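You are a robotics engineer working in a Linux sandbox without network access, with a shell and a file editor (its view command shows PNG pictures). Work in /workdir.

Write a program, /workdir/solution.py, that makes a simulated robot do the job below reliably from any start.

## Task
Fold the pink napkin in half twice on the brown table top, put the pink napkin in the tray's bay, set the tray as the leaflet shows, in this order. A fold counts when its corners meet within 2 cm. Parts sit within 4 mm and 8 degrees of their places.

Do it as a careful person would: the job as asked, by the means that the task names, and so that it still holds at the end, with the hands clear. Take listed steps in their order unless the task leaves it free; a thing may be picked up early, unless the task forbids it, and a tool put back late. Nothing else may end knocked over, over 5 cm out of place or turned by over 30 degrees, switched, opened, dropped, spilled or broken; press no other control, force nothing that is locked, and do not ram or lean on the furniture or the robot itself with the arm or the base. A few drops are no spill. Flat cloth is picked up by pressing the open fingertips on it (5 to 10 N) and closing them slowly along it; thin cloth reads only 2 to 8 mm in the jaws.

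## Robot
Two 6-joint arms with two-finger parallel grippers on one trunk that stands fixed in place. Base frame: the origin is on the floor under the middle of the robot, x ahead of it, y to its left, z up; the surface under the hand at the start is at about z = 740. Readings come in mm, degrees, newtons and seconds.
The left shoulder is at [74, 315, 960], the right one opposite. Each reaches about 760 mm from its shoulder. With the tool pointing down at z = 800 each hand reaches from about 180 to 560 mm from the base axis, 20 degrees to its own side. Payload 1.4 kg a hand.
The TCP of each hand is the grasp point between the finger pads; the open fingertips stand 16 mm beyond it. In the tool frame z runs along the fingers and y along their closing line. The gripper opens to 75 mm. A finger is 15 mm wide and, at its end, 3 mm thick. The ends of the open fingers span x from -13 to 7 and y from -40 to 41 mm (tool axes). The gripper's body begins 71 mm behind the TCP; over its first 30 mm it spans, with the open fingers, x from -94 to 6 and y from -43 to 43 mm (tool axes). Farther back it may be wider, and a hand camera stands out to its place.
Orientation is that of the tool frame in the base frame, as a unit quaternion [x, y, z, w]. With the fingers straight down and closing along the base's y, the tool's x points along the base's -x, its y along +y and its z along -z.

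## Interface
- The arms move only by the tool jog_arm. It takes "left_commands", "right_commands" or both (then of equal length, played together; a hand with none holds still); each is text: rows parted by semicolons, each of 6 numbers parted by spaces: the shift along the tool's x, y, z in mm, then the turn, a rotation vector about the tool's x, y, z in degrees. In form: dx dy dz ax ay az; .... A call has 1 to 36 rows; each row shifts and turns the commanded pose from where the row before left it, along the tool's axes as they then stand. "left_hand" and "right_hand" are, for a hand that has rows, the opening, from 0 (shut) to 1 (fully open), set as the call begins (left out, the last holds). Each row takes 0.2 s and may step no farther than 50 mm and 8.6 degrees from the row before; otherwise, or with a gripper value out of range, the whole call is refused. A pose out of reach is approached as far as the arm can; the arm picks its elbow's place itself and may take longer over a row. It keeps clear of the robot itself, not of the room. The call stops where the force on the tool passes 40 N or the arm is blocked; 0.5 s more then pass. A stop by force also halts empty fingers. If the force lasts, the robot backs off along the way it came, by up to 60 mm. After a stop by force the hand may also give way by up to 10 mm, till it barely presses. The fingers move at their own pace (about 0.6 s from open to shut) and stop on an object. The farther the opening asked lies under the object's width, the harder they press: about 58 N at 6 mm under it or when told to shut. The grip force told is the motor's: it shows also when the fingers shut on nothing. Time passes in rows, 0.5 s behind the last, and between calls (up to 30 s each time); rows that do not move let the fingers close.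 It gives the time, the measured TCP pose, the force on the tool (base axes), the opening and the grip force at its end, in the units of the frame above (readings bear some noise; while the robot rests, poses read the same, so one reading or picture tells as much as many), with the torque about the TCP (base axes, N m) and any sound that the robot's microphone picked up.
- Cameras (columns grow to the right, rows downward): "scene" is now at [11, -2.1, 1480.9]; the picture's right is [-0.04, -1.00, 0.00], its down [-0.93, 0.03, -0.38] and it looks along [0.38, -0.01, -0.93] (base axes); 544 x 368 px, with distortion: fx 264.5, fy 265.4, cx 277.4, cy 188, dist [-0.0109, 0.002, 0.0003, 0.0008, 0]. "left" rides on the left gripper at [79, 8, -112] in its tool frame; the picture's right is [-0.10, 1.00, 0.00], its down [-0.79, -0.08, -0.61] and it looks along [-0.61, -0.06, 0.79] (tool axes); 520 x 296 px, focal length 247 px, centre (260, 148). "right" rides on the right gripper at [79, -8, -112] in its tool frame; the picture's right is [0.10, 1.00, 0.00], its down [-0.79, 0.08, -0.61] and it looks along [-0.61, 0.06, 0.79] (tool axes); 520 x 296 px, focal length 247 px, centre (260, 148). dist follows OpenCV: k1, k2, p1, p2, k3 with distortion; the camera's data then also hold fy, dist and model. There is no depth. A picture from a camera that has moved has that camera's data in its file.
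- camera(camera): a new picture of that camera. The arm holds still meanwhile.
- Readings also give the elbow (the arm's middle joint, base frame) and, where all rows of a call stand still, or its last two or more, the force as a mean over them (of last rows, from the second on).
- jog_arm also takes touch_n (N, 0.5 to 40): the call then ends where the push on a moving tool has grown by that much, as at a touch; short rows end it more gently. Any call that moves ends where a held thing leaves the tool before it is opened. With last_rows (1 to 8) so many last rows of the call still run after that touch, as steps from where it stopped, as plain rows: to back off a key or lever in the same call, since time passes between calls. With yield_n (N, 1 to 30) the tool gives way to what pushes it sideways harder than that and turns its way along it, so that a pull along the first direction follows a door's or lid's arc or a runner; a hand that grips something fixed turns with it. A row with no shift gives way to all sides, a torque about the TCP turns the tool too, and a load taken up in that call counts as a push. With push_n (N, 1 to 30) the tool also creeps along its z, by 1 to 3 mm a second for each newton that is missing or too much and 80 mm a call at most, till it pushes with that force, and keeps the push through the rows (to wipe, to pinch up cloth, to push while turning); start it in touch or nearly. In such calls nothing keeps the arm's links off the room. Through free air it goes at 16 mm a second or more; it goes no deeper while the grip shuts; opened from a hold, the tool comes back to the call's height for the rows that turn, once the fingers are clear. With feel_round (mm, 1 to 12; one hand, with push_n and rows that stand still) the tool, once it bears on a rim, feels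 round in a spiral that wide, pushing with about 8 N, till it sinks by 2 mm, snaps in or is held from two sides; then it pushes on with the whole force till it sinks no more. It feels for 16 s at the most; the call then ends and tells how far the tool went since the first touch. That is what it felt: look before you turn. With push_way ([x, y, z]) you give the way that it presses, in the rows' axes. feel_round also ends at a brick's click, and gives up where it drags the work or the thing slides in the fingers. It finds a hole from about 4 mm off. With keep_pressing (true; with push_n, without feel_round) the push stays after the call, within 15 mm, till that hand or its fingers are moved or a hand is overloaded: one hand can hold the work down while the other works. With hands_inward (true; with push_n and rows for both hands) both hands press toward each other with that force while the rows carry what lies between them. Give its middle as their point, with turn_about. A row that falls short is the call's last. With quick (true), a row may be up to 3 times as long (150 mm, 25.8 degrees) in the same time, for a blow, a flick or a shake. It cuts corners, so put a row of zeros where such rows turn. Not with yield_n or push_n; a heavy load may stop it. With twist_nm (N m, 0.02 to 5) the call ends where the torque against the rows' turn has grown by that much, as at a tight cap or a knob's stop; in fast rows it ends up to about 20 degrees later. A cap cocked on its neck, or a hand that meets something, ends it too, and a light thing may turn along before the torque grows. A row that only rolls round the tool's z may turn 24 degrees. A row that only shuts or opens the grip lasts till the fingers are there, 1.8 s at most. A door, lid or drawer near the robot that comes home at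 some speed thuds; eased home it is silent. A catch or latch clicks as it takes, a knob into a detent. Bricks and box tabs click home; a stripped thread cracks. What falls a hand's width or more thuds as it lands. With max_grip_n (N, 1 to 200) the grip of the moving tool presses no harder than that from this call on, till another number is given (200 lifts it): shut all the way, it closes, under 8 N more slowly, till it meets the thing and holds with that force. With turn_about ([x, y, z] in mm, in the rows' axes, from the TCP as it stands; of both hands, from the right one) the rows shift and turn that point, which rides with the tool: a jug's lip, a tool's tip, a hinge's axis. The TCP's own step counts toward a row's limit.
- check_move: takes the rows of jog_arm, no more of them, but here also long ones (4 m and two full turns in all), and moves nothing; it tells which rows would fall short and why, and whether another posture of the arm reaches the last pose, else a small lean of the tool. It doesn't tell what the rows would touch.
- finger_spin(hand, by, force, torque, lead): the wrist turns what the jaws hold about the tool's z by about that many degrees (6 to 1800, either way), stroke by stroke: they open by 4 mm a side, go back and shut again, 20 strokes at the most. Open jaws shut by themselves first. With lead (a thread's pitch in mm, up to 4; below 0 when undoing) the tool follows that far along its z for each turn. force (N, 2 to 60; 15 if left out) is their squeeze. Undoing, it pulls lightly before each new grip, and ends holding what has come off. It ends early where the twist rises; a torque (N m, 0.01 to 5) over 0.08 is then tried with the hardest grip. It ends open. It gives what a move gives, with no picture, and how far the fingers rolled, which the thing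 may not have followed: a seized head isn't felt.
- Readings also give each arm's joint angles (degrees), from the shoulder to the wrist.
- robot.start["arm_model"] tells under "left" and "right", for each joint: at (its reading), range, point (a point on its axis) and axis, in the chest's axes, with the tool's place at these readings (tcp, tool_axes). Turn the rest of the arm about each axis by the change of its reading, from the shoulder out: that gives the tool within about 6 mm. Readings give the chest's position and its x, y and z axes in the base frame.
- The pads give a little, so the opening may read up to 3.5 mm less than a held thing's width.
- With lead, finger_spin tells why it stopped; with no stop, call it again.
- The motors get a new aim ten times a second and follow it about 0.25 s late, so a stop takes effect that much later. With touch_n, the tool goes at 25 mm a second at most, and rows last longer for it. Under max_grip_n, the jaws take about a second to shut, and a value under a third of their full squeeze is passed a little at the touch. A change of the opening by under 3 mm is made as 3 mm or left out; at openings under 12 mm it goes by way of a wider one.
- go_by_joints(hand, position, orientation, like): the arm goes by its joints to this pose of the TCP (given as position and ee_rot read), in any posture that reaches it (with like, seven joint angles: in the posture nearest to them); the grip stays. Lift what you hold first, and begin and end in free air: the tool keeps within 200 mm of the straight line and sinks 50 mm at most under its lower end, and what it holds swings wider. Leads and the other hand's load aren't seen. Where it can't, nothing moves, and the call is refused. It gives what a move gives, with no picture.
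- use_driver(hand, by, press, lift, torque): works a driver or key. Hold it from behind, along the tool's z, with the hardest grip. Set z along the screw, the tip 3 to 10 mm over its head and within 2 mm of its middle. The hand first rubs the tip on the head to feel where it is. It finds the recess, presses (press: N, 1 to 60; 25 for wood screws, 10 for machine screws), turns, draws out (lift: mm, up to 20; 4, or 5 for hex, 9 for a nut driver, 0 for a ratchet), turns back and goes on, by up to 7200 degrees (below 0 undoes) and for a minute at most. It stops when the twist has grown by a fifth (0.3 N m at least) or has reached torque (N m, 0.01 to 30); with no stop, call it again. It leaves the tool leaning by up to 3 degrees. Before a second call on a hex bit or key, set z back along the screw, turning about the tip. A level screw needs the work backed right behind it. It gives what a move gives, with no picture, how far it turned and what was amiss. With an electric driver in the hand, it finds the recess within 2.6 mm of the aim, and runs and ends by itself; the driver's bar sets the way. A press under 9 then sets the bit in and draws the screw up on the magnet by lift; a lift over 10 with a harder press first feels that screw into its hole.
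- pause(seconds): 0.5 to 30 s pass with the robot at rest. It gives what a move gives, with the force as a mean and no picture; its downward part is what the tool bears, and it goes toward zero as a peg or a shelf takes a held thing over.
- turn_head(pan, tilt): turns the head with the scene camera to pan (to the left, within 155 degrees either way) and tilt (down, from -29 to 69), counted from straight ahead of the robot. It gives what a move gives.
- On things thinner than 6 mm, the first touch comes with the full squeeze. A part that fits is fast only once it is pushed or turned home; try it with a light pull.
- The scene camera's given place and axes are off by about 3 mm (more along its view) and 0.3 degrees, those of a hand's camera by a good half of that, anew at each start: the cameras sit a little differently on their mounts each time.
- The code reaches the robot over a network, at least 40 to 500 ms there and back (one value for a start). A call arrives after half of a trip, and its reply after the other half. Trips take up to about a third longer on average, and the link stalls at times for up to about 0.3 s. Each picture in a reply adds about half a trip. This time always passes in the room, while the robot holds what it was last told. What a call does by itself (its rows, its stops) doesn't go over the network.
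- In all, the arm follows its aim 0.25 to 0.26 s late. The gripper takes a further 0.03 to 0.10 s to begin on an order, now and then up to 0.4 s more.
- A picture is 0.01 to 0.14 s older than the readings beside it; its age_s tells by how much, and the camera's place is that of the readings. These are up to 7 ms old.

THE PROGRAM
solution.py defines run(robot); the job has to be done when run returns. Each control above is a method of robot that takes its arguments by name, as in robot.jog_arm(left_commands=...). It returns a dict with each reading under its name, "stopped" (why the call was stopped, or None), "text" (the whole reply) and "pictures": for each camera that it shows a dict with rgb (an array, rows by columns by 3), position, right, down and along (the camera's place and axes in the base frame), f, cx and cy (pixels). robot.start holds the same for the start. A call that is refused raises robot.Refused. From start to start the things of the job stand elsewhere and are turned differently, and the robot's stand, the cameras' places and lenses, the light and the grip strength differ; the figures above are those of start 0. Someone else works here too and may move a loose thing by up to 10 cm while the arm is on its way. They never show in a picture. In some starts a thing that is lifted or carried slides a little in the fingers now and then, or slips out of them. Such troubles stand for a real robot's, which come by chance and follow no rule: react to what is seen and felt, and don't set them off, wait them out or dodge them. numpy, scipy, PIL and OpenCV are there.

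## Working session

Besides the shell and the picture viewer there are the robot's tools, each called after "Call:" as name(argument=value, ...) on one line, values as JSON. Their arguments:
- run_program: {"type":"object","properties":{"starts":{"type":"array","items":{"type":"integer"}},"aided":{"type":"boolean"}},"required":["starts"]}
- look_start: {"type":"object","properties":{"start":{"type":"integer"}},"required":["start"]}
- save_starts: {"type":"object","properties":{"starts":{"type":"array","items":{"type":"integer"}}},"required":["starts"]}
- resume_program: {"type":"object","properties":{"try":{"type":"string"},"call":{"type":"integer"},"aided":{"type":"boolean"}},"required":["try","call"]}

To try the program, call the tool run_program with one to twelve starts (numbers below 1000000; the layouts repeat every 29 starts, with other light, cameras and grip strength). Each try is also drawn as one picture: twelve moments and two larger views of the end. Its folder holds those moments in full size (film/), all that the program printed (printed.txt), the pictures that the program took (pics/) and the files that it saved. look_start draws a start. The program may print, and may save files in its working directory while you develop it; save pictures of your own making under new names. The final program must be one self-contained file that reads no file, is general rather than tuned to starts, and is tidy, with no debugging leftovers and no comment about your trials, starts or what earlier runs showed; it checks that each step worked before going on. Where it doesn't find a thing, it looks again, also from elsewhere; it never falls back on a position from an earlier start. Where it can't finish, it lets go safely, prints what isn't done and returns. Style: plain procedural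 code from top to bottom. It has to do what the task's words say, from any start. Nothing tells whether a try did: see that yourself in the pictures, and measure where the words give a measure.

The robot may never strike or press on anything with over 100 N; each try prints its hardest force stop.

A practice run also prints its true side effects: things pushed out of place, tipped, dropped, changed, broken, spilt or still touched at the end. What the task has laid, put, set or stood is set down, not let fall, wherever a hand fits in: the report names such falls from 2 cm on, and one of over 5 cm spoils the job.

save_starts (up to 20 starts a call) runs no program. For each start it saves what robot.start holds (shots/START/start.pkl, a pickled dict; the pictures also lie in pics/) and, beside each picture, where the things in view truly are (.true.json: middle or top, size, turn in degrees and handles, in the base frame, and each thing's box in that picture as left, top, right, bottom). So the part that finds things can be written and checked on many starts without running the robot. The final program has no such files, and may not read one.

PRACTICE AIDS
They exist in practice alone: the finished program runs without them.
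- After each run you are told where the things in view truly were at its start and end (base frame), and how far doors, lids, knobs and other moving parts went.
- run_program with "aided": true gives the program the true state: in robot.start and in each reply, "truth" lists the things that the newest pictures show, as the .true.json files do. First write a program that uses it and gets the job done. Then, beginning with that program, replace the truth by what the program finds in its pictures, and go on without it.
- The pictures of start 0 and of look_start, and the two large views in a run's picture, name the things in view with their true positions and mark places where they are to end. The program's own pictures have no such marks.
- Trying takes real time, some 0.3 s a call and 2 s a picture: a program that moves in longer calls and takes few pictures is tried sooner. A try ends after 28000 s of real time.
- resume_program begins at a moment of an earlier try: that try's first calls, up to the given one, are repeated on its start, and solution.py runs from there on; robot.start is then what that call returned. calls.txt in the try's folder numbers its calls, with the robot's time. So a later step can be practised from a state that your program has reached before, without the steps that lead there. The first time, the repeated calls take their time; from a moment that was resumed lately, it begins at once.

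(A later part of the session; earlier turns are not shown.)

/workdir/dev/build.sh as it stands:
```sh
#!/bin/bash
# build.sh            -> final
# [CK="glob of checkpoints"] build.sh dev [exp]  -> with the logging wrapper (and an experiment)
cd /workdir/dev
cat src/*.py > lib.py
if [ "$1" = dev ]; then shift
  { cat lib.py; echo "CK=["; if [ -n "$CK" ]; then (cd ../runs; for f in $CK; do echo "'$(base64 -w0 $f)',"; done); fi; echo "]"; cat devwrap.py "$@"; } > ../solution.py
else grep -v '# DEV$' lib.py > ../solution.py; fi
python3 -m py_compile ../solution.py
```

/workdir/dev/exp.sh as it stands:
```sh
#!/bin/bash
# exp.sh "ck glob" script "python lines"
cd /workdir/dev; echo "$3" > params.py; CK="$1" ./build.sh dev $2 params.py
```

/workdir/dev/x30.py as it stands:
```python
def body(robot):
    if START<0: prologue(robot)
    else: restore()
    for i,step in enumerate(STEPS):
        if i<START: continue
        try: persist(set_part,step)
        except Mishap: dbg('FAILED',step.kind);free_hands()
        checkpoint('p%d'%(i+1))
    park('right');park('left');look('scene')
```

```bash
cd /workdir/dev; cat src/30_vision.py src/34_find.py src/36_things.py
```

```text
# ---------------------------------------------------------------- pictures

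def camera_pose(view, errors):
    return true_pose(view.camera, view.joints, errors) @ shift(errors[9:]) @ view.mount


def project(view, points, pose=None):
    local = carried(inv(view.pose if pose is None else pose), points.reshape(-1, 3))
    flat = local[:, :2] / np.maximum(local[:, 2:], 1)
    flat = flat * (1 + view.bulge * np.minimum((flat ** 2).sum(1, keepdims=True), 3))
    return (flat * view.focal + view.centre).reshape(points.shape[:-1] + (2,))


def on_plane(view, pixels, height, pose=None):
    """Where the rays of these pixels meet a level plane."""
    pose = view.pose if pose is None else pose
    flat = (pixels - view.centre) / view.focal
    flat = flat / (1 + view.bulge * (flat ** 2).sum(-1, keepdims=True))
    rays = flat @ pose[:3, :2].T + pose[:3, 2]
    return place_of(pose) + rays * (height - pose[2, 3]) / np.minimum(rays[..., 2:], -0.02)


def sample(image, pixels, outside=0.0):
    count = pixels.size // 2
    grid = np.resize(pixels.astype(np.float32), (count // 1000 + 1, 1000, 2))
    values = cv2.remap(image.astype(np.float32), grid, None, cv2.INTER_LINEAR,
                       borderMode=cv2.BORDER_CONSTANT, borderValue=(outside,) * 4)
    return values.reshape((-1,) + image.shape[2:])[:count].reshape(pixels.shape[:-1] + image.shape[2:])


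def covered(view, point_sets, grow=0):
    """The mask of the convex hulls of these point sets."""
    mask = np.zeros(view.rgb.shape[:2], np.uint8)
    for points in point_sets:
        pixels = np.clip(project(view, points), -3000, 3000).round().astype(np.int32)
        cv2.fillConvexPoly(mask, cv2.convexHull(pixels), 1)
    return cv2.dilate(mask, np.ones((2 * grow + 1,) * 2, np.uint8)) > 0


def look(camera):
    """A picture with its camera's true pose and a mask of what the own fingers hide."""
    raw = WORLD.robot.camera(camera=camera)['pictures'][camera]
    pose = shift(raw['position'])
    pose[:3, :3] = np.transpose([raw['right'], raw['down'], raw['along']])
    view = Record(camera=camera, rgb=np.asarray(raw['rgb'], np.float32), pose=pose,
                  focal=np.array([raw['f'], raw.get('fy', raw['f'])]),
                  centre=np.array([raw['cx'], raw['cy']]), bulge=raw.get('dist', [0])[0])
    view.hidden = np.zeros(view.rgb.shape[:2], bool)
    if camera in ARM:
        arm = ARM[camera]
        view.joints, view.mount = arm.joints, inv(chain(camera, arm.joints)[-1]) @ pose
        view.pose = camera_pose(view, arm.errors)
        fingers = [finger_points(arm.width, side) for side in (1, -1)]
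        pieces = [points[abs(points[:, 2] - z) < 7] for points in fingers for z in FINGER[1:, 0] + 6]
        pieces.append(np.array(list(product((-88, 8), (-50, 50), (-62, -90)))))
        view.hidden = covered(view, [carried(tool(camera), points) for points in pieces], 5)
    for hand in set(SIDE) - {camera}:
        points, radii = body_points(hand, tool(hand), ARM[hand].width)
        depths = carried(inv(view.pose), points)[:, 2]
        mask = view.hidden.astype(np.uint8)
        for pixel, radius, depth in zip(project(view, points), radii + 7, depths):
            if depth > 40:
                cv2.circle(mask, tuple(int(v) for v in pixel), int(radius * view.focal[0] / depth), 1, -1)
        view.hidden = mask > 0
    return view


def find_edges(view, image, pixels, normals, reach, blocked=None, rising=None):
    """Along each normal, where the image rises most steeply, and by how much a pixel.

    In an image of several planes any change counts, except at the pixels marked as rising.
    """
    steps = np.arange(-reach - 0.5, reach + 0.51, 0.25)
    spots = pixels[:, None] + steps[:, None] * normals[:, None]
    values = sample(image, spots)
    slopes = values[:, 4:] - values[:, :-4]
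    if image.ndim == 3:
        slopes = np.where(rising[:, None], slopes.sum(-1), norm(slopes, axis=-1))
    best = slopes.argmax(1)
    good = sample(view.hidden if blocked is None else blocked, spots, 1.0).max(1) == 0
    good &= (best > 0) & (best < slopes.shape[1] - 1)
    return pixels + steps[2:-2][best, None] * normals, slopes.max(1) * good


def tints(view, blur=0.8):
    """Log ratios of red to green and of blue to green, and the log brightness."""
    logs = np.log(cv2.GaussianBlur(view.rgb, (0, 0), blur) + 4)
    return np.dstack([logs[..., 0] - logs[..., 1], logs[..., 2] - logs[..., 1], logs.mean(-1)])


# ---------------------------------------------------------------- the napkin's outline

def napkin_mask(view):
    red, blue, _ = np.moveaxis(tints(view), -1, 0)
    pink = (red + blue > 0.11) & (blue > -0.1) & (red > 0.1) & (red < 0.6) & ~view.hidden
    pink = cv2.morphologyEx(pink.astype(np.uint8), cv2.MORPH_OPEN, np.ones((3, 3)))
    count, labels, stats, _ = cv2.connectedComponentsWithStats(pink, connectivity=4)
    sizes = stats[1:, cv2.CC_STAT_AREA]
    return np.isin(labels, 1 + np.flatnonzero(sizes > max(150, 0.08 * sizes.max(initial=0))))


def napkin_edge(view):
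    """Pixels along the napkin's outline, in order."""
    mask = napkin_mask(view)
    contours = cv2.findContours(mask.astype(np.uint8), cv2.RETR_EXTERNAL, cv2.CHAIN_APPROX_NONE)[0]
    if not contours:
        return np.zeros((0, 2))
    pixels = np.vstack(contours)[:, 0].astype(float)
    rise = np.gradient(cv2.GaussianBlur(mask.astype(np.float32), (0, 0), 2))
    inward = unit(sample(np.dstack(rise[::-1]), pixels))
    image = cv2.GaussianBlur(view.rgb[..., 0] + view.rgb[..., 2], (0, 0), 0.7)
    pixels, steep = find_edges(view, image, pixels, inward, 3)
    return pixels[steep > 0.35 * np.percentile(steep, 80) + 3]


# ---------------------------------------------------------------- calibration

def outline_field(outline):
    """A function that gives the signed distance of points from a closed outline."""
    middle = outline.mean(0)[:2]
    mask = np.zeros((1400, 1400), np.uint8)
    cv2.fillPoly(mask, [((outline[:, :2] - middle) * 32 + 700 * 16).round().astype(np.int32)], 1, shift=4)
    field = cv2.distanceTransform(1 - mask, cv2.DIST_L2, 0) - cv2.distanceTransform(mask, cv2.DIST_L2, 0)
    field = cv2.GaussianBlur(field.astype(float) / 2, (0, 0), 4)
    return lambda points: map_coordinates(
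        field, ((points[:, :2] - middle) * 2 + 700).T[::-1], order=1, mode='nearest')


def fit_errors(hand, views, outline):
    """Fit the arm's errors so that its views of the napkin agree with the head camera's.

    The head camera's outline is coarse, so it may swell as a whole and at each of some knots.
    """
    field, middle, knots = outline_field(outline), outline.mean(0), np.arange(0, 360, 12)
    spread = np.r_[np.full(6, 3.0), 6, 6, 4, np.full(3, 1.7), 2.0, np.full(len(knots), 0.8)]

    def misses(guess):
        gaps = []
        for view in views:
            points = on_plane(view, view.edge, TABLE + 1.5, camera_pose(view, guess[:12]))
            swell = guess[12] + np.interp(heading(points - middle), knots, guess[13:], period=360)
            sharpness = 100 * (view.pose[2, 3] - TABLE) / ((points - place_of(view.pose)) ** 2).sum(1)
            gaps.append((field(points) - swell) * sharpness)
        return np.r_[np.concatenate(gaps), 0.4 * guess / spread]

    guess = np.zeros(len(spread))
    for scale in (10, 3, 1, 0.3):
        guess = least_squares(lambda g: soften(misses(g), scale, len(spread)), guess,
                              x_scale=spread, ftol=1e-3, max_nfev=25).x
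    return guess[:12], 3 * np.median(abs(misses(guess)[:-len(spread)]))


def soften(misses, scale, priors=0):
    """Residuals whose squares give a Cauchy loss; the last ones, the priors, stay as they are."""
    soft = np.sign(misses) * scale * np.sqrt(np.log1p((misses / scale) ** 2))
    return np.where(np.arange(len(misses)) < len(misses) - priors, soft, misses)


def peek(hand, target, yaw=0, pitch=5, roll=0, distance=360, room=45, slant=31):
    """A picture from about this side that has the target at a slant to the fingers."""
    tries = np.array(list(product((0, -20, 20, -45, 45), (0, 10, 20, 30, 45, -10), (0, 50, 100, 160, -40))))
    back = CAMERA + (distance + tries[:, 2:]) * turn(Y, -slant)[:3, 2]
    poses = tool_pose(target, bearing(hand, target) + yaw + tries[:, 0], pitch + tries[:, 1], roll) @ shift(-back)
    cost = abs(tries) @ [1, 1, 0.2]
    usable = (clearance(hand, poses) > room) & (leeway(hand, poses) > 7)
    for pose in poses[usable][cost[usable].argsort()][:3]:
        if travel(hand, pose, rooms=(room, 0.7 * room), **{hand + '_hand': 1.0}):
            return look(hand)
    return None


def calibrate(hand, outline):
    """Find the arm's errors from pictures of the flat napkin."""
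    middle, views = (outline.max(0) + outline.min(0)) / 2, []
    for side in ((0, 5, 0), (45, 25, 0), (0, 35, 0), (-45, 25, 0), (0, 15, -60), (0, -15, 0), (0, 15, 60)):
        view = peek(hand, middle, *side)
        if view:
            view.edge = napkin_edge(view)[::3]
            views += [view] * (len(view.edge) > 40)
    if len(views) < 4:
        return False
    ARM[hand].errors, miss = fit_errors(hand, views, outline)
    dbg('cal', hand, len(views), ARM[hand].errors, 'miss %.2f' % miss)  # DEV
    return miss < 1.5


# ---------------------------------------------------------------- table, leaflet and tray

def cells(low, high, size):
    """The middles of a grid on the table, indexed by x and y."""
    x, y = np.meshgrid(*(np.arange(a, b + 0.01, size) for a, b in zip(low, high)), indexing='ij')
    return np.dstack([x, y, np.full_like(x, TABLE)])


def match_shape(view, image, height, shape, yaws):
    """The level pose at which the image is highest within a shape and lowest around it."""
    grid, patch = cells((100, -750), (1060, 750), 4), cells((-280, -280), (280, 280), 4)
    photo = sample(image, project(view, grid + height * UP), float(np.median(image)))
    found = []
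    for yaw in yaws:
        inside, outside = shape(*np.moveaxis(carried(turn(Z, -yaw), patch)[..., :2], -1, 0))
        score = cv2.filter2D(photo, -1, inside / inside.sum() - outside / outside.sum())
        score = score[40:-40, 40:-100]
        found.append((score.max(), yaw, grid[40:-40, 40:-100].reshape(-1, 3)[score.argmax()]))
    score, yaw, point = max(found, key=lambda entry: entry[0])
    return shift(point) @ turn(Z, yaw), score


def leaflet_shape(x, y):
    """The white foot of the leaflet, whose frame lies in the middle of its front edge."""
    inside = (x > 0) & (x < 70) & (abs(y) < 205) & ((x < 20) | (abs(y) > 170))
    return inside, ((x < 0) & (x > -20) & (abs(y) < 210)) | ((x > 0) & (x < 70) & (abs(abs(y) - 255) < 25))


def tray_shape(x, y):
    beyond = np.maximum(abs(x) - TRAY_HALF[0], abs(y) - TRAY_HALF[1])
    hole = np.any([np.hypot(x - HOLE_X, y - at) < radius for at, radius in HOLES.values()], 0)
    return (beyond < 0) & ((beyond > -30) | (x > RAIL_FRONT)) & ~hole, ((beyond > 8) & (beyond < 32)) | hole


def rail_edges():
    """Points on the edges of the rail's top in the tray's frame, and the way into the wood."""
    around, across, along = level(np.arange(0, 360, 7.5)), np.linspace(-125, 125, 50), np.linspace(70, 135, 16)
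    edges = [([HOLE_X, at, 0] + radius * around, around) for at, radius in HOLES.values()]
    edges += [(np.c_[0 * across + x, across, 0 * across], [way, 0, 0])
              for x, way in ((RAIL_FRONT, 1), (TRAY_HALF[0], -1))]
    edges += [(np.c_[along, 0 * along + side * TRAY_HALF[1], 0 * along], [0, -side, 0]) for side in (1, -1)]
    return (np.vstack([points for points, _ in edges]) + RAIL_TOP * UP,
            np.vstack([np.broadcast_to(way, points.shape) for points, way in edges]))


def picture_normals(view, points, ways, tangents):
    """Unit vectors in the picture across an edge, toward the side that ways points to."""
    pixels = project(view, points)
    across = unit(project(view, points + 0.3 * tangents) - pixels)[..., ::-1] * [1, -1]
    return across * np.sign((across * (project(view, points + 0.3 * ways) - pixels)).sum(-1, keepdims=True))


def fit_tray(view, pose, blocked=None):
    """Refine the tray's pose by the edges of its rail. Also gives how many edge points agree."""
    points, ways = rail_edges()
    image = cv2.GaussianBlur(100 * np.log(view.rgb[..., :2].mean(-1) + 10), (0, 0), 0.7)
    spread, change = np.array([8, 8, 3, 0.7, 0.7, 3]), np.zeros(6)
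    pivot = shift([HOLE_X, 0, RAIL_TOP])
    scale = view.focal[0] / norm(place_of(pose @ pivot) - place_of(view.pose))

    def moved(step):
        return pose @ pivot @ step_pose(step) @ inv(pivot)

    for reach in np.maximum(np.array([10, 7, 4, 2.5, 1.5]) * scale, 1.5):
        now = moved(change)
        spots, inward = carried(now, points), ways @ now[:3, :3].T
        normals = picture_normals(view, spots, inward, np.cross(inward, UP))
        found, steep = find_edges(view, image, project(view, spots), normals, reach, blocked)
        good = steep > 2.5

        def misses(step):
            return ((project(view, carried(moved(step), points)) - found) * normals).sum(1)[good]

        change = least_squares(lambda step: soften(np.r_[misses(step), step / spread], reach / 5, 6), change).x
    return moved(change), int((abs(misses(change)) < 0.6).sum())


def levelled(pose):
    return shift([*place_of(pose)[:2], TABLE]) @ turn(Z, heading(pose[:3, 0]))


def find_fittings(view):
    """Table, leaflet and tray in a picture of the head camera."""
    red, blue, bright = np.moveaxis(tints(view), -1, 0)
    grid = cells((150, -400), (450, 400), 4)
    warmth = np.median(np.minimum(sample(red, project(view, grid)), 0.25), 1)
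    WORLD.table_front = grid[2 + (warmth[4:] - warmth[:-4]).argmax(), 0, 0]
    WORLD.leaflet, white = match_shape(view, bright - 2 * abs(red), 0, leaflet_shape, range(-24, 25, 3))
    yellow = np.maximum(red / 2 - blue, np.median((red / 2 - blue)[80:180, 140:400]))
    tray, oak = match_shape(view, yellow + 0.1 * bright, 24, tray_shape, range(-24, 25, 3))
    tray, agree = fit_tray(view, tray)
    WORLD.tray = levelled(tray)
    dbg('fittings', WORLD.table_front, 'leaf', pose_step(WORLD.leaflet)[[0, 1, 5]], '%.2f' % white, 'tray', pose_step(WORLD.tray)[[0, 1, 5]], '%.2f' % oak, agree)  # DEV
    return agree > 100



# ---------------------------------------------------------------- the round things' outlines

# Circles that show on a thing, besides its foot, as (height, radius). The first is its mouth.
RINGS = {'flute': [(118, 19.3)], 'sleeve': [(44, 27.5)], 'vase': [(84, 6.3)],
         'bottle': [(184, 13.4), (130, 15.6)], 'rose': [(108, 16.5)], 'block': []}


def in_sight(view, points, but=None):
    """Whether nothing that stands on the table hides these points."""
    rays = points[:, None] + np.geomspace(3, 330, 26)[:, None] * unit(place_of(view.pose) - points)[:, None]
    gaps = [gap_to_thing(thing, rays) - 1 for thing in WORLD.things if thing is not but]
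    behind = norm(rays - points[:, None], axis=-1) > norm(place_of(view.pose) - points, axis=-1)[:, None]
    return ((np.min(gaps + [gap_to_fittings(rays) + 1], 0) > 0) | behind).all(1)


def outline(view, kind, pose):
    """Points of a thing's contour in its own frame, the ways along it and out of it, and its mouth."""
    eye = place_of(inv(pose) @ view.pose)
    z = np.arange(3, height_of(kind) - 1, 2.5)[:, None]
    radius, slope = radius_at(kind, z), (radius_at(kind, z + 2) - radius_at(kind, z - 2)) / 4
    cosine = (radius - slope * (z - eye[2]))[:, 0] / norm(eye[:2])
    parts = []
    for side in (1, -1):
        out = level(heading(eye) + side * np.degrees(np.arccos(np.clip(cosine, -1, 1))))
        parts.append(np.c_[radius * out + z * UP, slope * out + UP, out, 0 * z][abs(cosine) < 0.95])
    for index, (height, radius) in enumerate(RINGS[kind] + PROFILE[kind][:1]):
        out = level(np.linspace(0, 360, int(2.5 * radius + 12), endpoint=False))
        mouth = index == 0 and kind in ('flute', 'sleeve', 'vase')
        parts.append(np.c_[radius * out + height * UP, np.cross(UP, out), out, np.full(len(out), mouth)])
    parts = np.vstack(parts)
    rays = parts[:, None, :3] + np.geomspace(2, 150, 16)[:, None] * unit(eye - parts[:, :3])[:, None]
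    parts = parts[(gap_to_thing(Record(kind=kind, pose=np.eye(4)), rays) > -0.3).all(1)]
    return parts[:, :3], parts[:, 3:6], parts[:, 6:9], parts[:, 9] > 0


def colour_planes(view, blur):
    """The picture as planes in which a change of hue counts more than one of brightness."""
    logs = 100 * np.log(cv2.GaussianBlur(view.rgb, (0, 0), blur) + 15)
    return logs - 0.6 * logs.mean(-1, keepdims=True)


def edge_field(view, blur):
    """For each pixel, the doubled direction across its edge, as long as the edge is clear."""
    down, right = np.gradient(colour_planes(view, blur) * blur ** 0.8, axis=(0, 1))
    xx, yy, xy = ((a * b).sum(-1) for a, b in ((right, right), (down, down), (right, down)))
    return np.dstack([xx - yy, 2 * xy]) / (xx + yy + 9)[..., None] * ~view.hidden[..., None]


def seen_outline(view, thing, pose):
    points, along, out, mouth = outline(view, thing.kind, pose)
    spots = carried(pose, points)
    seen = in_sight(view, spots, thing)
    normals = picture_normals(view, spots, out @ pose[:3, :3].T, along @ pose[:3, :3].T)
    return points[seen], normals[seen], mouth[seen]


def edge_scores(view, thing, pose, candidates, blur):
    """How well the picture's edges follow the outline at each of some poses that lie near one pose."""
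    points, normals, mouth = seen_outline(view, thing, pose)
    if len(points) < 10:
        return np.zeros(len(candidates))
    doubled = np.c_[normals[:, 0] ** 2 - normals[:, 1] ** 2, 2 * normals.prod(1)]
    pixels = project(view, carried(candidates, points))
    scores = (sample(edge_field(view, blur), pixels) * doubled).sum(-1)
    if thing.kind != 'flute':
        own = np.max([likeness(view, colour) for colour, _, _ in BANDS[thing.kind]], 0) * ~view.hidden
        scores += (sample(own, pixels - 2 * normals) - sample(own, pixels + 2 * normals)) * ~mouth
    return scores @ (1.0 + mouth) / (len(points) + mouth.sum())


def nudged(pose, pivot, steps):
    """A pose turned about a point and shifted, both along the base's axes."""
    return shift(pivot) @ step_pose(steps) @ shift(-pivot) @ pose


def fit_thing(views, thing, pose, spread, pivot):
    """The pose near this one at which a thing's outline lies on the edges of all pictures.

    spread tells how far each of the six coordinates may be off. Also gives the share of the
    outline in sight that does lie on edges, which is nan where too little is in sight.
    """
    spread, change, rng = np.asarray(spread, float), np.zeros(6), np.random.default_rng(0)
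    scales = [view.focal[0] / norm(pivot - place_of(view.pose)) for view in views]
    for share in (1, 0.4, 0.15):
        steps = change + share * spread * rng.normal(0, 1, (1500, 6)) * (np.arange(1500) > 0)[:, None]
        score = np.mean([edge_scores(view, thing, nudged(pose, pivot, change), nudged(pose, pivot, steps),
                                     np.clip(0.22 * share * spread[:3].max() * scale, 0.8, 3.5))
                         for view, scale in zip(views, scales)], 0)
        change = steps[(score - 0.006 * ((steps / spread) ** 2).sum(1)).argmax()]
    for reach in (2.0, 1.2, 0.8):
        now, marks = nudged(pose, pivot, change), []
        for view, scale in zip(views, scales):
            points, normals, mouth = seen_outline(view, thing, now)
            if len(points):
                pixels, image = project(view, carried(now, points)), colour_planes(view, 0.7)
                found, steep = find_edges(view, image, pixels, normals, max(reach * scale, 1.5), rising=mouth)
                free = sample(view.hidden, pixels[None], 1.0)[0] == 0
                marks.append((view, points[free], normals[free], found[free], np.minimum(steep / 6, 1)[free]))

        def misses(step):
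            return np.concatenate([[]] + [
                ((project(view, carried(nudged(pose, pivot, step), points)) - found) * normals).sum(1) * weight
                for view, points, normals, found, weight in marks])

        change = least_squares(lambda step: soften(np.r_[misses(step), 1.5 * step / spread], 0.6, 6), change).x
    weights = np.concatenate([[]] + [mark[-1] for mark in marks])
    agree = ((abs(misses(change)) < 0.9 * weights) & (weights > 0.35)).sum()
    return nudged(pose, pivot, change), agree / len(weights) if len(weights) > 25 else np.nan
```

```bash
cd /workdir/dev; cat src/38_survey.py src/50_parts.py
```

```text
# ---------------------------------------------------------------- finding the things

# Coloured bands of the things: the tints against the table's, and from what height to what height.
BANDS = {'bottle': [((-0.44, -0.04, -0.38), 50, 122), ((0.11, -0.3, 0.0), 138, 182)],
         'sleeve': [((0.33, -0.04, -0.3), 30, 44)],
         'vase': [((-0.29, 0.22, 0.15), 12, 78)],
         'block': [((0.04, -0.18, 0.25), 25, 43)],
         'flute': [((-0.21, 0.16, -0.55), 118, 118)],
         'rose': [((0.55, 0.2, -0.15), 106, 110), ((-0.3, -0.03, -0.15), 4, 90)]}
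KINDS = ('bottle', 'sleeve', 'vase', 'block', 'flute', 'flute', 'rose')


def table_cells(size):
    x, y = place_of(WORLD.tray)[:2]
    return cells((x - 165, y - 200), (x + 520, y + 940), size).reshape(-1, 3)


def likeness(view, colour):
    """How much each pixel has this colour, from 0 for the table's own colour to 1."""
    if not hasattr(view, 'tints'):
        spots = table_cells(12)
        pixels = project(view, spots[gap_to_fittings(spots + 5 * UP) > 10])[None]
        bare = sample(view.hidden | napkin_mask(view), pixels, 1.0)[0] == 0
        view.tints = tints(view)
        if bare.sum() > 12:
            WORLD.wood[view.camera] = np.median(sample(view.tints, pixels)[0][bare], 0)
        view.tints -= WORLD.wood.get(view.camera, WORLD.wood['scene'])
    weights = np.array([1, 1, 0.3])
    return np.clip(1.2 - 1.3 * norm((view.tints - colour) * weights, axis=-1) / norm(colour * weights), 0, 1)


def colour_scores(views, kind, poses):
    """How well the pictures show a thing's colours at each pose, and other colours beside it."""
    axes, total = poses[:, None, :3, 2], 0
    for colour, low, high in BANDS[kind]:
        z = np.linspace(low, high, int((high - low) / 16) + 1 + (high > low))[:, None]
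        middles, radius, found, seen = place_of(poses)[:, None] + z * axes, radius_at(kind, z), 0, 0
        for view in views:
            side = unit(np.cross(axes, place_of(view.pose) - middles))
            ways = np.array([0 * side, side, -side, np.cross(side, axes), np.cross(axes, side)])
            inside = project(view, middles + 0.55 * radius * ways)
            beside = project(view, middles + (radius + 7) * ways[1:3])
            image = likeness(view, colour) * ~view.hidden
            weight = 1 - sample(view.hidden, inside, 1.0).mean(0)
            found += (sample(image, inside).mean(0) - 0.8 * weight * sample(image, beside).mean(0)).mean(1)
            seen += weight.mean(1)
        total += found / (seen + 0.3)
    return total / len(BANDS[kind])


def lying_pose(kind, point, yaw, along=0.5):
    """A thing on its side with its top toward a heading and this share of its length over a point."""
    slope = 7.0 if kind == 'rose' else 0.0
    rest = 9.5 if kind == 'rose' else max(radius for _, radius in PROFILE[kind])
    middle = point + (0.5 - along) * height_of(kind) * level(yaw) + rest * UP
    return shift(middle) @ turn(Z, yaw) @ turn(Y, 90 - slope) @ shift([0, 0, -height_of(kind) / 2])


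def lying_candidates(views, kind, spots):
    """Poses on the side that have the first coloured band where that colour shows most."""
    colour, low, high = BANDS[kind][0]
    along = (low + high) / 2 / height_of(kind)
    lifted = spots + radius_at(kind, (low + high) / 2) * UP
    shown = sum(sample(likeness(view, colour) * ~view.hidden, project(view, lifted)) for view in views)
    spots = spots[np.argsort(-shown)[:250]]
    return np.concatenate([lying_pose(kind, spots, yaw, along) for yaw in np.arange(0.0, 360, 6)])


def surface_points(thing, grow=0):
    heights = np.linspace(0, height_of(thing.kind), int(height_of(thing.kind) / 12) + 2)[:, None, None]
    return carried(thing.pose, (radius_at(thing.kind, heights) + grow) * level(np.arange(0, 360, 30)) + heights * UP)


def hide(view, things):
    """The view with these things masked."""
    slices = [rings[k:k + 2].reshape(-1, 3) for rings in map(surface_points, things) for k in range(len(rings) - 1)]
    return Record(**{**vars(view), 'hidden': view.hidden | covered(view, slices, 1)})


def middle_of(thing):
    return place_of(thing.pose @ shift([0, 0, height_of(thing.kind) / 2]))


def upright(thing):
    return thing.pose[2, 2] > 0.9


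def refit(views, thing, off=7):
    """Fit a thing that rests on the table. Gives how well its outline agrees."""
    spread = [off, off, 2, 0.5, 0.5, 0.5 if upright(thing) else 5]
    pose, agree = fit_thing(views, thing, thing.pose, spread, middle_of(thing))
    if agree > 0.3:
        thing.pose = pose
    return agree


def search(views, kind, spots):
    """The thing that the pictures show best, standing or else lying."""
    found = []
    for lying in (True,) if kind == 'rose' else (False,):
        poses = lying_candidates(views, kind, spots) if lying else shift(spots)
        scores = colour_scores(views, kind, poses)
        thing = Record(kind=kind, pose=poses[scores.argmax()], score=scores.max(), seat=None, agree=0)
        if kind != 'block':
            thing.agree = np.nan_to_num(refit(views, thing))
        found.append(thing)
    return max(found, key=lambda thing: thing.score + thing.agree)


def find_things(views):
    """Find all that is not yet in the tray, the clearest things first. Gives whether all were seen."""
    WORLD.things = [thing for thing in WORLD.things if thing.seat is not None]
    kinds, views = list(KINDS), [hide(view, WORLD.things) for view in views]
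    for thing in WORLD.things:
        kinds.remove(thing.kind)
    for kind in kinds:
        spots = table_cells(4)
        gaps = [gap_to_fittings(spots + 10 * UP)] + [gap_to_thing(thing, spots + 10 * UP) for thing in WORLD.things]
        thing = search(views, kind, spots[np.min(gaps, 0) > -8 * (kind == 'rose') + 4])
        if thing.score > (0.2 if kind == 'rose' else 0.4):
            WORLD.things.append(thing)
            views = [hide(view, [thing]) for view in views]
    return len(WORLD.things) == len(KINDS)


def showing(view, thing):
    """How well a picture shows a thing at or just beside its place."""
    return colour_scores([view], thing.kind, shift(cells((-8, -8), (8, 8), 4).reshape(-1, 3) - TABLE * UP) @ thing.pose).max()


def move_tray(pose):
    WORLD.tray = pose
    for thing in WORLD.things:
        if thing.seat is not None:
            thing.pose = pose @ thing.seat


def survey(anew=False):
    """Look whether all stands where it was, and if not, find it from several sides."""
    for hand in SIDE:
        park(hand)
    scene = look('scene')
    tray, agree = fit_tray(scene, WORLD.tray, hide(scene, WORLD.things).hidden)
    if agree > 70:
        move_tray(levelled(tray))
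    else:
        find_fittings(scene)
        move_tray(WORLD.tray)
    loose = [thing for thing in WORLD.things if thing.seat is None]
    dbg('survey', agree, *['%s %.2f/%.2f' % (t.kind[:2], showing(scene, t), getattr(t, 'shown', 0)) for t in loose if showing(scene, t) < getattr(t, 'shown', 0) - 0.1])  # DEV
    if anew or len(WORLD.things) < len(KINDS) or any(showing(scene, thing) < 0.5 * thing.shown - 0.05 for thing in loose):
        find_things([scene])
        views = [scene]
        for sides in (((-60, 680, 0, -10), (190, 660, 0, 0), (20, 330, 0, 0)), ((60, 640, 50, 20), (60, 560, -50, 20))):
            for x, y, yaw, pitch in sides:
                view = peek('left', place_of(WORLD.tray) + [x, y, 30], yaw, pitch, distance=400, slant=24)
                views += [view] * (view is not None)
            if find_things(views):
                break
        park('left')
        tell_things()  # DEV
    for thing in WORLD.things:
        thing.shown = showing(scene, thing)


# ---------------------------------------------------------------- taking and setting down

# How a thing is held: heights on its axis, angles of the hand to that axis (the best first),
# and how far toward the fingertips it sits.
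HOLDS = {'flute': ((62, 75, 95), (30, 20, 40, 10, 50, 0, 60), 0),
         'sleeve': ((42, 36), (30, 20, 40, 10, 0, 48, 55), 0),
         'bottle': ((156,), (20, 10, 30, 0, 40, 50, 60, 70), 0),
         'vase': ((45, 36), (35, 45, 25, 15, 0, 55), 0),
         'rose': ((106,), (55, 50, 60, 65), 6),
         'stem': ((62, 48, 30), (83, 98, 68, 113, 53, 125), 9)}
SPINS = turn(Z, np.arange(0, 360, 10))
BACK_OFF = 85.0
SQUEEZE = 35


def girth(kind, grip):
    """The opening with which the fingers hold a thing."""
    if kind == 'rose':
        return 2 * radius_at(kind, grip[2, 3])
    return 2 * radius_at(kind, grip[2, 3] + np.linspace(-12, 40, 14)).max()


def best_poses(hand, thing, poses, grip, width, rises):
    """Tool poses for this grip on a thing at any of these poses, with their ratings and rooms."""
    tools = (poses[:, None] @ SPINS @ grip).reshape(-1, 4, 4)
    order = np.repeat(np.arange(len(poses)), len(SPINS))
    slack = np.min([leeway(hand, way) for way in (tools, raised(tools, rises[-1]), tools @ shift([0, 0, -BACK_OFF]))], 0)
    usable = (slack > 3) & (tools[:, 2, 2] < -0.2) & (abs(tools[:, 2, 1]) < 0.35)
    tools, order, slack = tools[usable], order[usable], slack[usable]
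    ways = [tools @ shift([0, 0, -back]) for back in (0, 25, 55, BACK_OFF)] + [raised(tools, rise) for rise in rises]
    room = clearance(hand, np.array(ways), width, but=[thing], table=13, fittings=10,
                     other=parking_pose(OTHER[hand])).min(0)
    twist = abs(joints_for(hand, tools)[:, 4:] - [90, 0]).sum(1)
    rating = np.minimum(room, 12) + 0.2 * np.minimum(room, 25) + 0.3 * np.minimum(slack, 12)
    return tools, rating - 0.02 * twist - 0.1 * order - 20 * abs(tools[:, 2, 1]), room


def plan_move(hand, thing, goals, holds=None, rise=25):
    """The grip, and the tool poses at which to take a thing and to set it down at one of the goals."""
    heights, angles, out = holds or HOLDS[thing.kind]
    plans = []
    for (rank, height), (second_rank, angle) in product(enumerate(heights), enumerate(angles)):
        grip = tool_pose([0, 0, height], 0, angle) @ shift([0, 0, -out])
        for spare in (24, 13):
            width = min(girth(thing.kind, grip) + spare, JAWS)
            takes, rating, room = best_poses(hand, thing, thing.pose[None], grip, width, [25])
            if room.max(initial=0) > 9:
                break
        if room.max(initial=0) < 3:
            continue
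        puts, put_rating, put_room = best_poses(hand, thing, goals, grip, girth(thing.kind, grip) + 8, [rise / 2, rise])
        if put_room.max(initial=0) > 1:
            score = rating.max() + put_rating.max() - 1.5 * rank - second_rank + 0.1 * spare
            plans.append(Record(score=score, grip=grip, width=width, take=takes[rating.argmax()],
                                put=puts[put_rating.argmax()], rooms=(room[rating.argmax()], put_room[put_rating.argmax()])))
    return max(plans, key=lambda plan: plan.score, default=None)


def free_spots(thing, around, reach=100):
    """Places on the table near a point that are clear of everything else, the nearest first."""
    spots = cells(around - reach, around + reach, 25).reshape(-1, 3)
    gaps = [spots[:, 0] - WORLD.table_front + 20, gap_to_fittings(spots + 10 * UP)]
    gaps += [gap_to_thing(other, spots + 10 * UP) for other in WORLD.things if other is not thing]
    spots = spots[np.min(gaps, 0) > 90]
    return spots[norm(spots[:, :2] - around, axis=1).argsort()]


def take(hand, thing, plan):
    """Look at a thing from close by, take it and lift it a little."""
    arm, before = ARM[hand], thing.pose
    reach_for(hand, plan.take @ shift([0, 0, -BACK_OFF]), 3, **{hand + '_hand': plan.width / JAWS})
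    agree = refit([look(hand)], thing)
    dbg('confirm %.2f' % agree, place_of(thing.pose - before))  # DEV
    if agree < 0.35:
        raise Mishap('the %s is not where it was' % thing.kind)
    grip = thing.pose @ inv(before) @ plan.take
    grip = raised(grip, max(0, TABLE + 1 - carried(grip, hand_balls(plan.width)[:, :3])[:, 2].min()))
    glide(hand, grip @ shift([0, 0, -24]), 12, within=2)
    glide(hand, grip, 5, free=upright(thing))
    open_to(hand, 0, 9, max_grip_n=SQUEEZE)
    width = girth(thing.kind, plan.grip)
    tell('gripped', hand, thing, width)  # DEV
    if not max(2, width - 9) < arm.width < width + 6:
        raise Mishap('the fingers have missed the %s' % thing.kind)
    held = inv(tool(hand)) @ thing.pose @ inv(before) @ plan.take @ inv(plan.grip)
    held[1, 3] -= place_of(held @ shift([0, 0, plan.grip[2, 3]]))[1]
    arm.load = Record(kind=thing.kind, pose=held, thing=thing, width=arm.width)
    WORLD.things = [other for other in WORLD.things if other is not thing]
    lifted = raised(tool(hand), 18)
    glide(hand, lifted, 5)
    settle({hand: lifted}, 4)


def fit_load(hand, views, off=1.0):
    """See how the load sits in the hand."""
    load = ARM[hand].load
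    spread = off * np.array([2.5, 2.5, 3.5, 2, 2, 2])
    pose, agree = fit_thing(views, load, tool(hand) @ load.pose, spread, place_of(tool(hand)))
    dbg('  load %.2f' % agree, place_of(pose - tool(hand) @ load.pose), 'tilt', np.degrees(np.arcsin(pose[:2, 2])))  # DEV
    if agree > 0.3:
        load.pose = inv(tool(hand)) @ pose
    return agree > 0.3


def let_go(hand):
    """Open the fingers a little and draw them back."""
    arm = ARM[hand]
    if arm.load:
        WORLD.things.append(arm.load.thing)
    arm.load = None
    open_to(hand, arm.width + 10, 5)
    follow({hand: line(tool(hand), tool(hand) @ shift([0, 0, -BACK_OFF]), 8)}, free=False)
    renew_aim(hand)


def set_down(hand, goal):
    load = ARM[hand].load
    reach_for(hand, raised(goal, 16) @ inv(load.pose), 3)
    fit_load(hand, [look(hand)])
    tell('over spot', hand, load.thing)  # DEV
    glide(hand, raised(goal, -3) @ inv(load.pose), 3.5, free=False)
    load.thing.pose, load.thing.shown = goal, 0
    let_go(hand)
    if refit([look(hand)], load.thing) < 0.35:
        raise Mishap('the %s has not stayed where it was put' % load.kind)


def relay_point():
    return np.array([max(WORLD.table_front + 120, 400), WORLD.tray[1, 3] + 270])


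def hand_over(thing):
    """The left hand puts a thing where the right one can take it."""
    if thing.kind == 'rose':
        grip = tool_pose([0, 0, 106], 0, 55) @ shift([0, 0, -6])
        goals = np.array([lying_pose('rose', spot, yaw) for yaw in range(0, 360, 30)
                          for spot in free_spots(thing, relay_point() - [30, 20])[:12:2]])
        rated = np.array([best_poses('right', thing, pose[None], grip, 58, [25])[1].max(initial=0) for pose in goals])
        plan = plan_move('left', thing, goals[np.argsort(-rated)[:min(14, (rated > 10).sum())]], HOLDS['stem'])
    else:
        plan = plan_move('left', thing, shift(free_spots(thing, relay_point())[:3]))
    show_plan('left', thing, plan)  # DEV
    if plan is None:
        raise Mishap('no hand can take the %s' % thing.kind)
    take('left', thing, plan)
    set_down('left', plan.put @ inv(plan.grip))


# ---------------------------------------------------------------- setting the tray

# The leaflet's steps: the thing, its hole, and how high over the hole's floor it rests and enters.
STEPS = [Record(kind=kind, hole=hole, rest=rest, rim=rim) for kind, hole, rest, rim in (
    ('sleeve', 'sleeve', 0, 20), ('bottle', 'sleeve', 4, 44), ('vase', 'vase', 0, 20),
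    ('rose', 'vase', 4, 84), ('flute', 'left flute', 0, 20), ('flute', 'right flute', 0, 20))]


def seat_pose(step, height):
    return WORLD.tray @ shift([HOLE_X, HOLES[step.hole][0], TRAY_FLOOR + height])


def find_mouth(view, step, mouth):
    """Where a picture shows the mouth that the right hand's load is to enter."""
    load = Record(kind=step.kind, pose=tool('right') @ ARM['right'].load.pose)
    if step.kind == 'rose':
        vase = next(thing for thing in WORLD.things if thing.kind == 'vase')
        pose, agree = fit_thing([hide(view, [load])], vase, shift(mouth - 84 * UP), [5, 5, 3, 1, 1, 1], mouth)
        dbg('  vase', view.camera, '%.2f' % agree, place_of(pose @ shift(84 * UP)) - mouth)  # DEV
        return place_of(pose @ shift(84 * UP)) if agree > 0.3 else None
    seat = inv(WORLD.tray) @ seat_pose(step, step.rim)
    tray = shift(mouth - place_of(WORLD.tray @ seat)) @ WORLD.tray
    tray, agree = fit_tray(view, tray, hide(view, WORLD.things + [load]).hidden)
    dbg('  tray', view.camera, agree, place_of(tray @ seat) - mouth)  # DEV
    return place_of(tray @ seat) if agree > 50 else None


def sight(step, mouth, watched):
    """Measure the load against the mouth, with the left hand's camera too if that watches."""
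    views = [look('right')]
    if watched:
        views.append(look('left'))
        seen = find_mouth(views[1], step, mouth)
        if seen is None:
            views.pop()
        else:
            views[1].pose = shift(mouth - seen) @ views[1].pose
    else:
        seen = find_mouth(views[0], step, mouth)
        mouth = mouth if seen is None else seen
    fit_load('right', views)
    return mouth


def foot():
    return place_of(tool('right') @ ARM['right'].load.pose)


def run_up(goal, lead):
    """The joints stick, so come down on a pose from above, again and again until it is met.

    lead is how far the command has to lie beside the goal; gives what it has become.
    """
    for _ in range(6):
        aim = shift(lead) @ goal @ inv(ARM['right'].load.pose)
        follow({'right': [*line(tool('right'), raised(aim, 16), 8), *line(raised(aim, 16), aim, 3.5)]}, free=False)
        miss = foot() - place_of(goal)
        dbg('  run up', miss)  # DEV
        lead = lead - miss * np.where(abs(miss) > 2, 0.85, 0.5)
        if norm(miss[:2]) < 0.9 and abs(miss[2]) < 3:
            return lead + miss * 0.5
    return lead


def insert(step, spin):
    """Put the right hand's load into its place, turned by spin."""
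    arm, watched = ARM['right'], step.kind in ('bottle', 'rose')
    hover = seat_pose(step, step.rim + 16) @ spin
    back = -level(heading((hover @ inv(arm.load.pose))[:3, 2]))
    mouth = place_of(seat_pose(step, step.rim))
    if watched:
        reach_for('right', shift(90 * back) @ hover @ inv(arm.load.pose), 4)
        seen = find_mouth(look('right'), step, mouth)
        mouth = mouth if seen is None else seen
    reach_for('right', shift(mouth + 16 * UP) @ spin @ inv(arm.load.pose), 3)
    if watched:
        peek('left', mouth + 10 * UP, 0, 30, distance=270, room=35, slant=22)
    mouth, lead = sight(step, mouth, watched), np.zeros(3)
    for aside in (0, 0, 0, 1, 1j, -1, -1j, 2, -2):
        for _ in range(3):
            goal = shift(mouth + [1.3 * aside.real, 1.3 * aside.imag, 5]) @ spin
            lead = run_up(goal, lead)
            mouth = sight(step, mouth, watched)
            miss = (foot() - mouth - [1.3 * aside.real, 1.3 * aside.imag, 0])
            tell('hover %s' % miss, 'right', arm.load.thing, step)  # DEV
            if norm(miss[:2]) < (2 if step.kind == 'rose' else 1.2):
                break
        glide('right', shift(lead - 15 * UP) @ goal @ inv(arm.load.pose), 3, free=False)
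        depth = mouth[2] - foot()[2]
        look('right'); tell('down %.1f' % depth, 'right', arm.load.thing, step)  # DEV
        if depth > 4.5:
            break
    else:
        raise Mishap('the %s does not go in' % step.kind)
    home = shift(lead - (step.rim - step.rest + 6) * UP) @ goal
    glide('right', home @ inv(arm.load.pose), 5, free=False)
    look('right'); tell('home %.1f' % (mouth[2] - foot()[2]), 'right', arm.load.thing, step)  # DEV
    thing = arm.load.thing
    thing.pose = seat_pose(step, step.rest)
    thing.seat = inv(WORLD.tray) @ thing.pose
    let_go('right')
    look('right'); tell('free', 'right', thing, step)  # DEV


def set_part(step):
    for _ in range(3):
        survey()
        loose = [thing for thing in WORLD.things if thing.kind == step.kind and thing.seat is None]
        if not loose:
            raise Mishap('the %s is not to be seen' % step.kind)
        thing = min(loose, key=lambda thing: thing.pose[1, 3])
        if thing.pose[1, 3] < relay_point()[1] + 120:
            plan = plan_move('right', thing, seat_pose(step, step.rest)[None], rise=step.rim + 14)
            show_plan('right', thing, plan)  # DEV
            if plan and plan.rooms[0] > 7:
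                take('right', thing, plan)
                return insert(step, turn(Z, heading((plan.put @ inv(plan.grip))[:3, 0])))
        hand_over(thing)
    raise Mishap('the right hand cannot take the %s' % step.kind)


def free_hands():
    """After a mishap: set down what is still held, and take both hands up."""
    for hand, arm in ARM.items():
        arm.push = np.zeros(3)
        if arm.load and holds_load(arm):
            thing = arm.load.thing
            thing.pose = tool(hand) @ arm.load.pose
            glide(hand, raised(tool(hand), 30), 8)
            spot = free_spots(thing, relay_point())[0]
            turned = turn(Z, heading(thing.pose[:3, 0]) + bearing(hand, spot) - bearing(hand, place_of(thing.pose)))
            set_down(hand, shift(spot) @ turned)
        elif arm.load or tool(hand)[2, 3] < TABLE + 200:
            if arm.load:
                arm.load.thing.pose = shift(place_of(tool(hand) @ arm.load.pose) * [1, 1, 0] + TABLE * UP)
            let_go(hand)


def persist(action, *arguments):
    """Do a step, and try it again after a mishap."""
    for attempt in range(5):
        try:
            if attempt:
                free_hands()
                survey(anew=True)
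            return action(*arguments)
        except Mishap as mishap:
            print('Trying again: %s.' % mishap)
            dbg('MISHAP', mishap)  # DEV
    raise Mishap('giving up')
```

```bash
cd /workdir/dev; ./exp.sh "" x30.py "START=-1"; cat x31.py
```

```text
def confirm(thing,view):
    p=true_of(thing)
    if p is None: return False
    if upright(thing): p=shift(place_of(p))
    else: p=lying_pose('rose',np.array([*true_of.t['centre'][:2],true_of.t['centre'][2]-9.5]),true_of.t['yaw'])
    d=place_of(p-thing.pose)
    if upright(thing): thing.pose=shift(d)@thing.pose
    else: thing.pose=p@turn(Z,heading((inv(p)@thing.pose)[:3,0]))
    dbg('confirm',d);return norm(d)<25
def sight(thing,views):
    load=ARM['right'].load;est=tool('right')@load.pose
    if true_of(thing,place_of(est)) is None: return
    d=np.array(true_of.t['centre'])-place_of(est@shift([0,0,height_of(thing.kind)/2]))
    load.pose=inv(tool('right'))@shift(d*0.8)@est
    t=TRUTH['tray'];WORLD.tray=shift([*t['centre'][:2],TABLE])@turn(Z,t['yaw']+90)
def survey(): look('scene')
def body(robot):
    start_arms(robot.start);rise_from_start();take_readings(robot.turn_head(pan=0,tilt=60))
    v=look('scene');truth_world();find_fittings(v);calibrate('right',on_plane(v,napkin_edge(v),TABLE+1.5));park('right');look('scene');truth_world()
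    b=[t for t in WORLD.things if t.kind=='bottle'][0]
    plan=plan_move('right',b,seat_pose('sleeve')[None],rise=58);show_plan('right',b,plan)
    take('right',b,plan);arm=ARM['right'];checkpoint('held')
    foot=lambda:place_of(tool('right')@arm.load.pose)
    for at in ([470,-250,830],[600,-330,830]):
        G=shift(at)@turn(Z,bearing('right',at))@plan.grip
        travel('right',raised(G,15));follow({'right':[raised(G,15)]});target=place_of(G@arm.load.pose)
        dbg('at',at,'q',arm.joints,'sag',arm.sag,'play',arm.play)
        play=arm.play.copy()
        for name,up,pace,k in (('v14',14,3,1),('v30',30,6,1),('v14noplay',14,3,0),('v30noplay',30,6,0),('integ',0,3,0)):
            arm.play=play*k;off=np.zeros(3);E=[]
            for i in range(6):
                g=shift(off)@G
                follow({'right':np.concatenate([line(tool('right'),raised(g,up),count=3),line(raised(g,up),g,pace)]) if up else [g]},free=False)
                e=foot()-target;off-=e*(0.8 if i else 1);E.append('%.1f,%.1f,%.1f'%tuple(e))
            follow({'right':line(g,raised(g,-8),3)},free=False);e=foot()-target
            dbg(name,' '.join(E),'| on',e)
        arm.play=play
```

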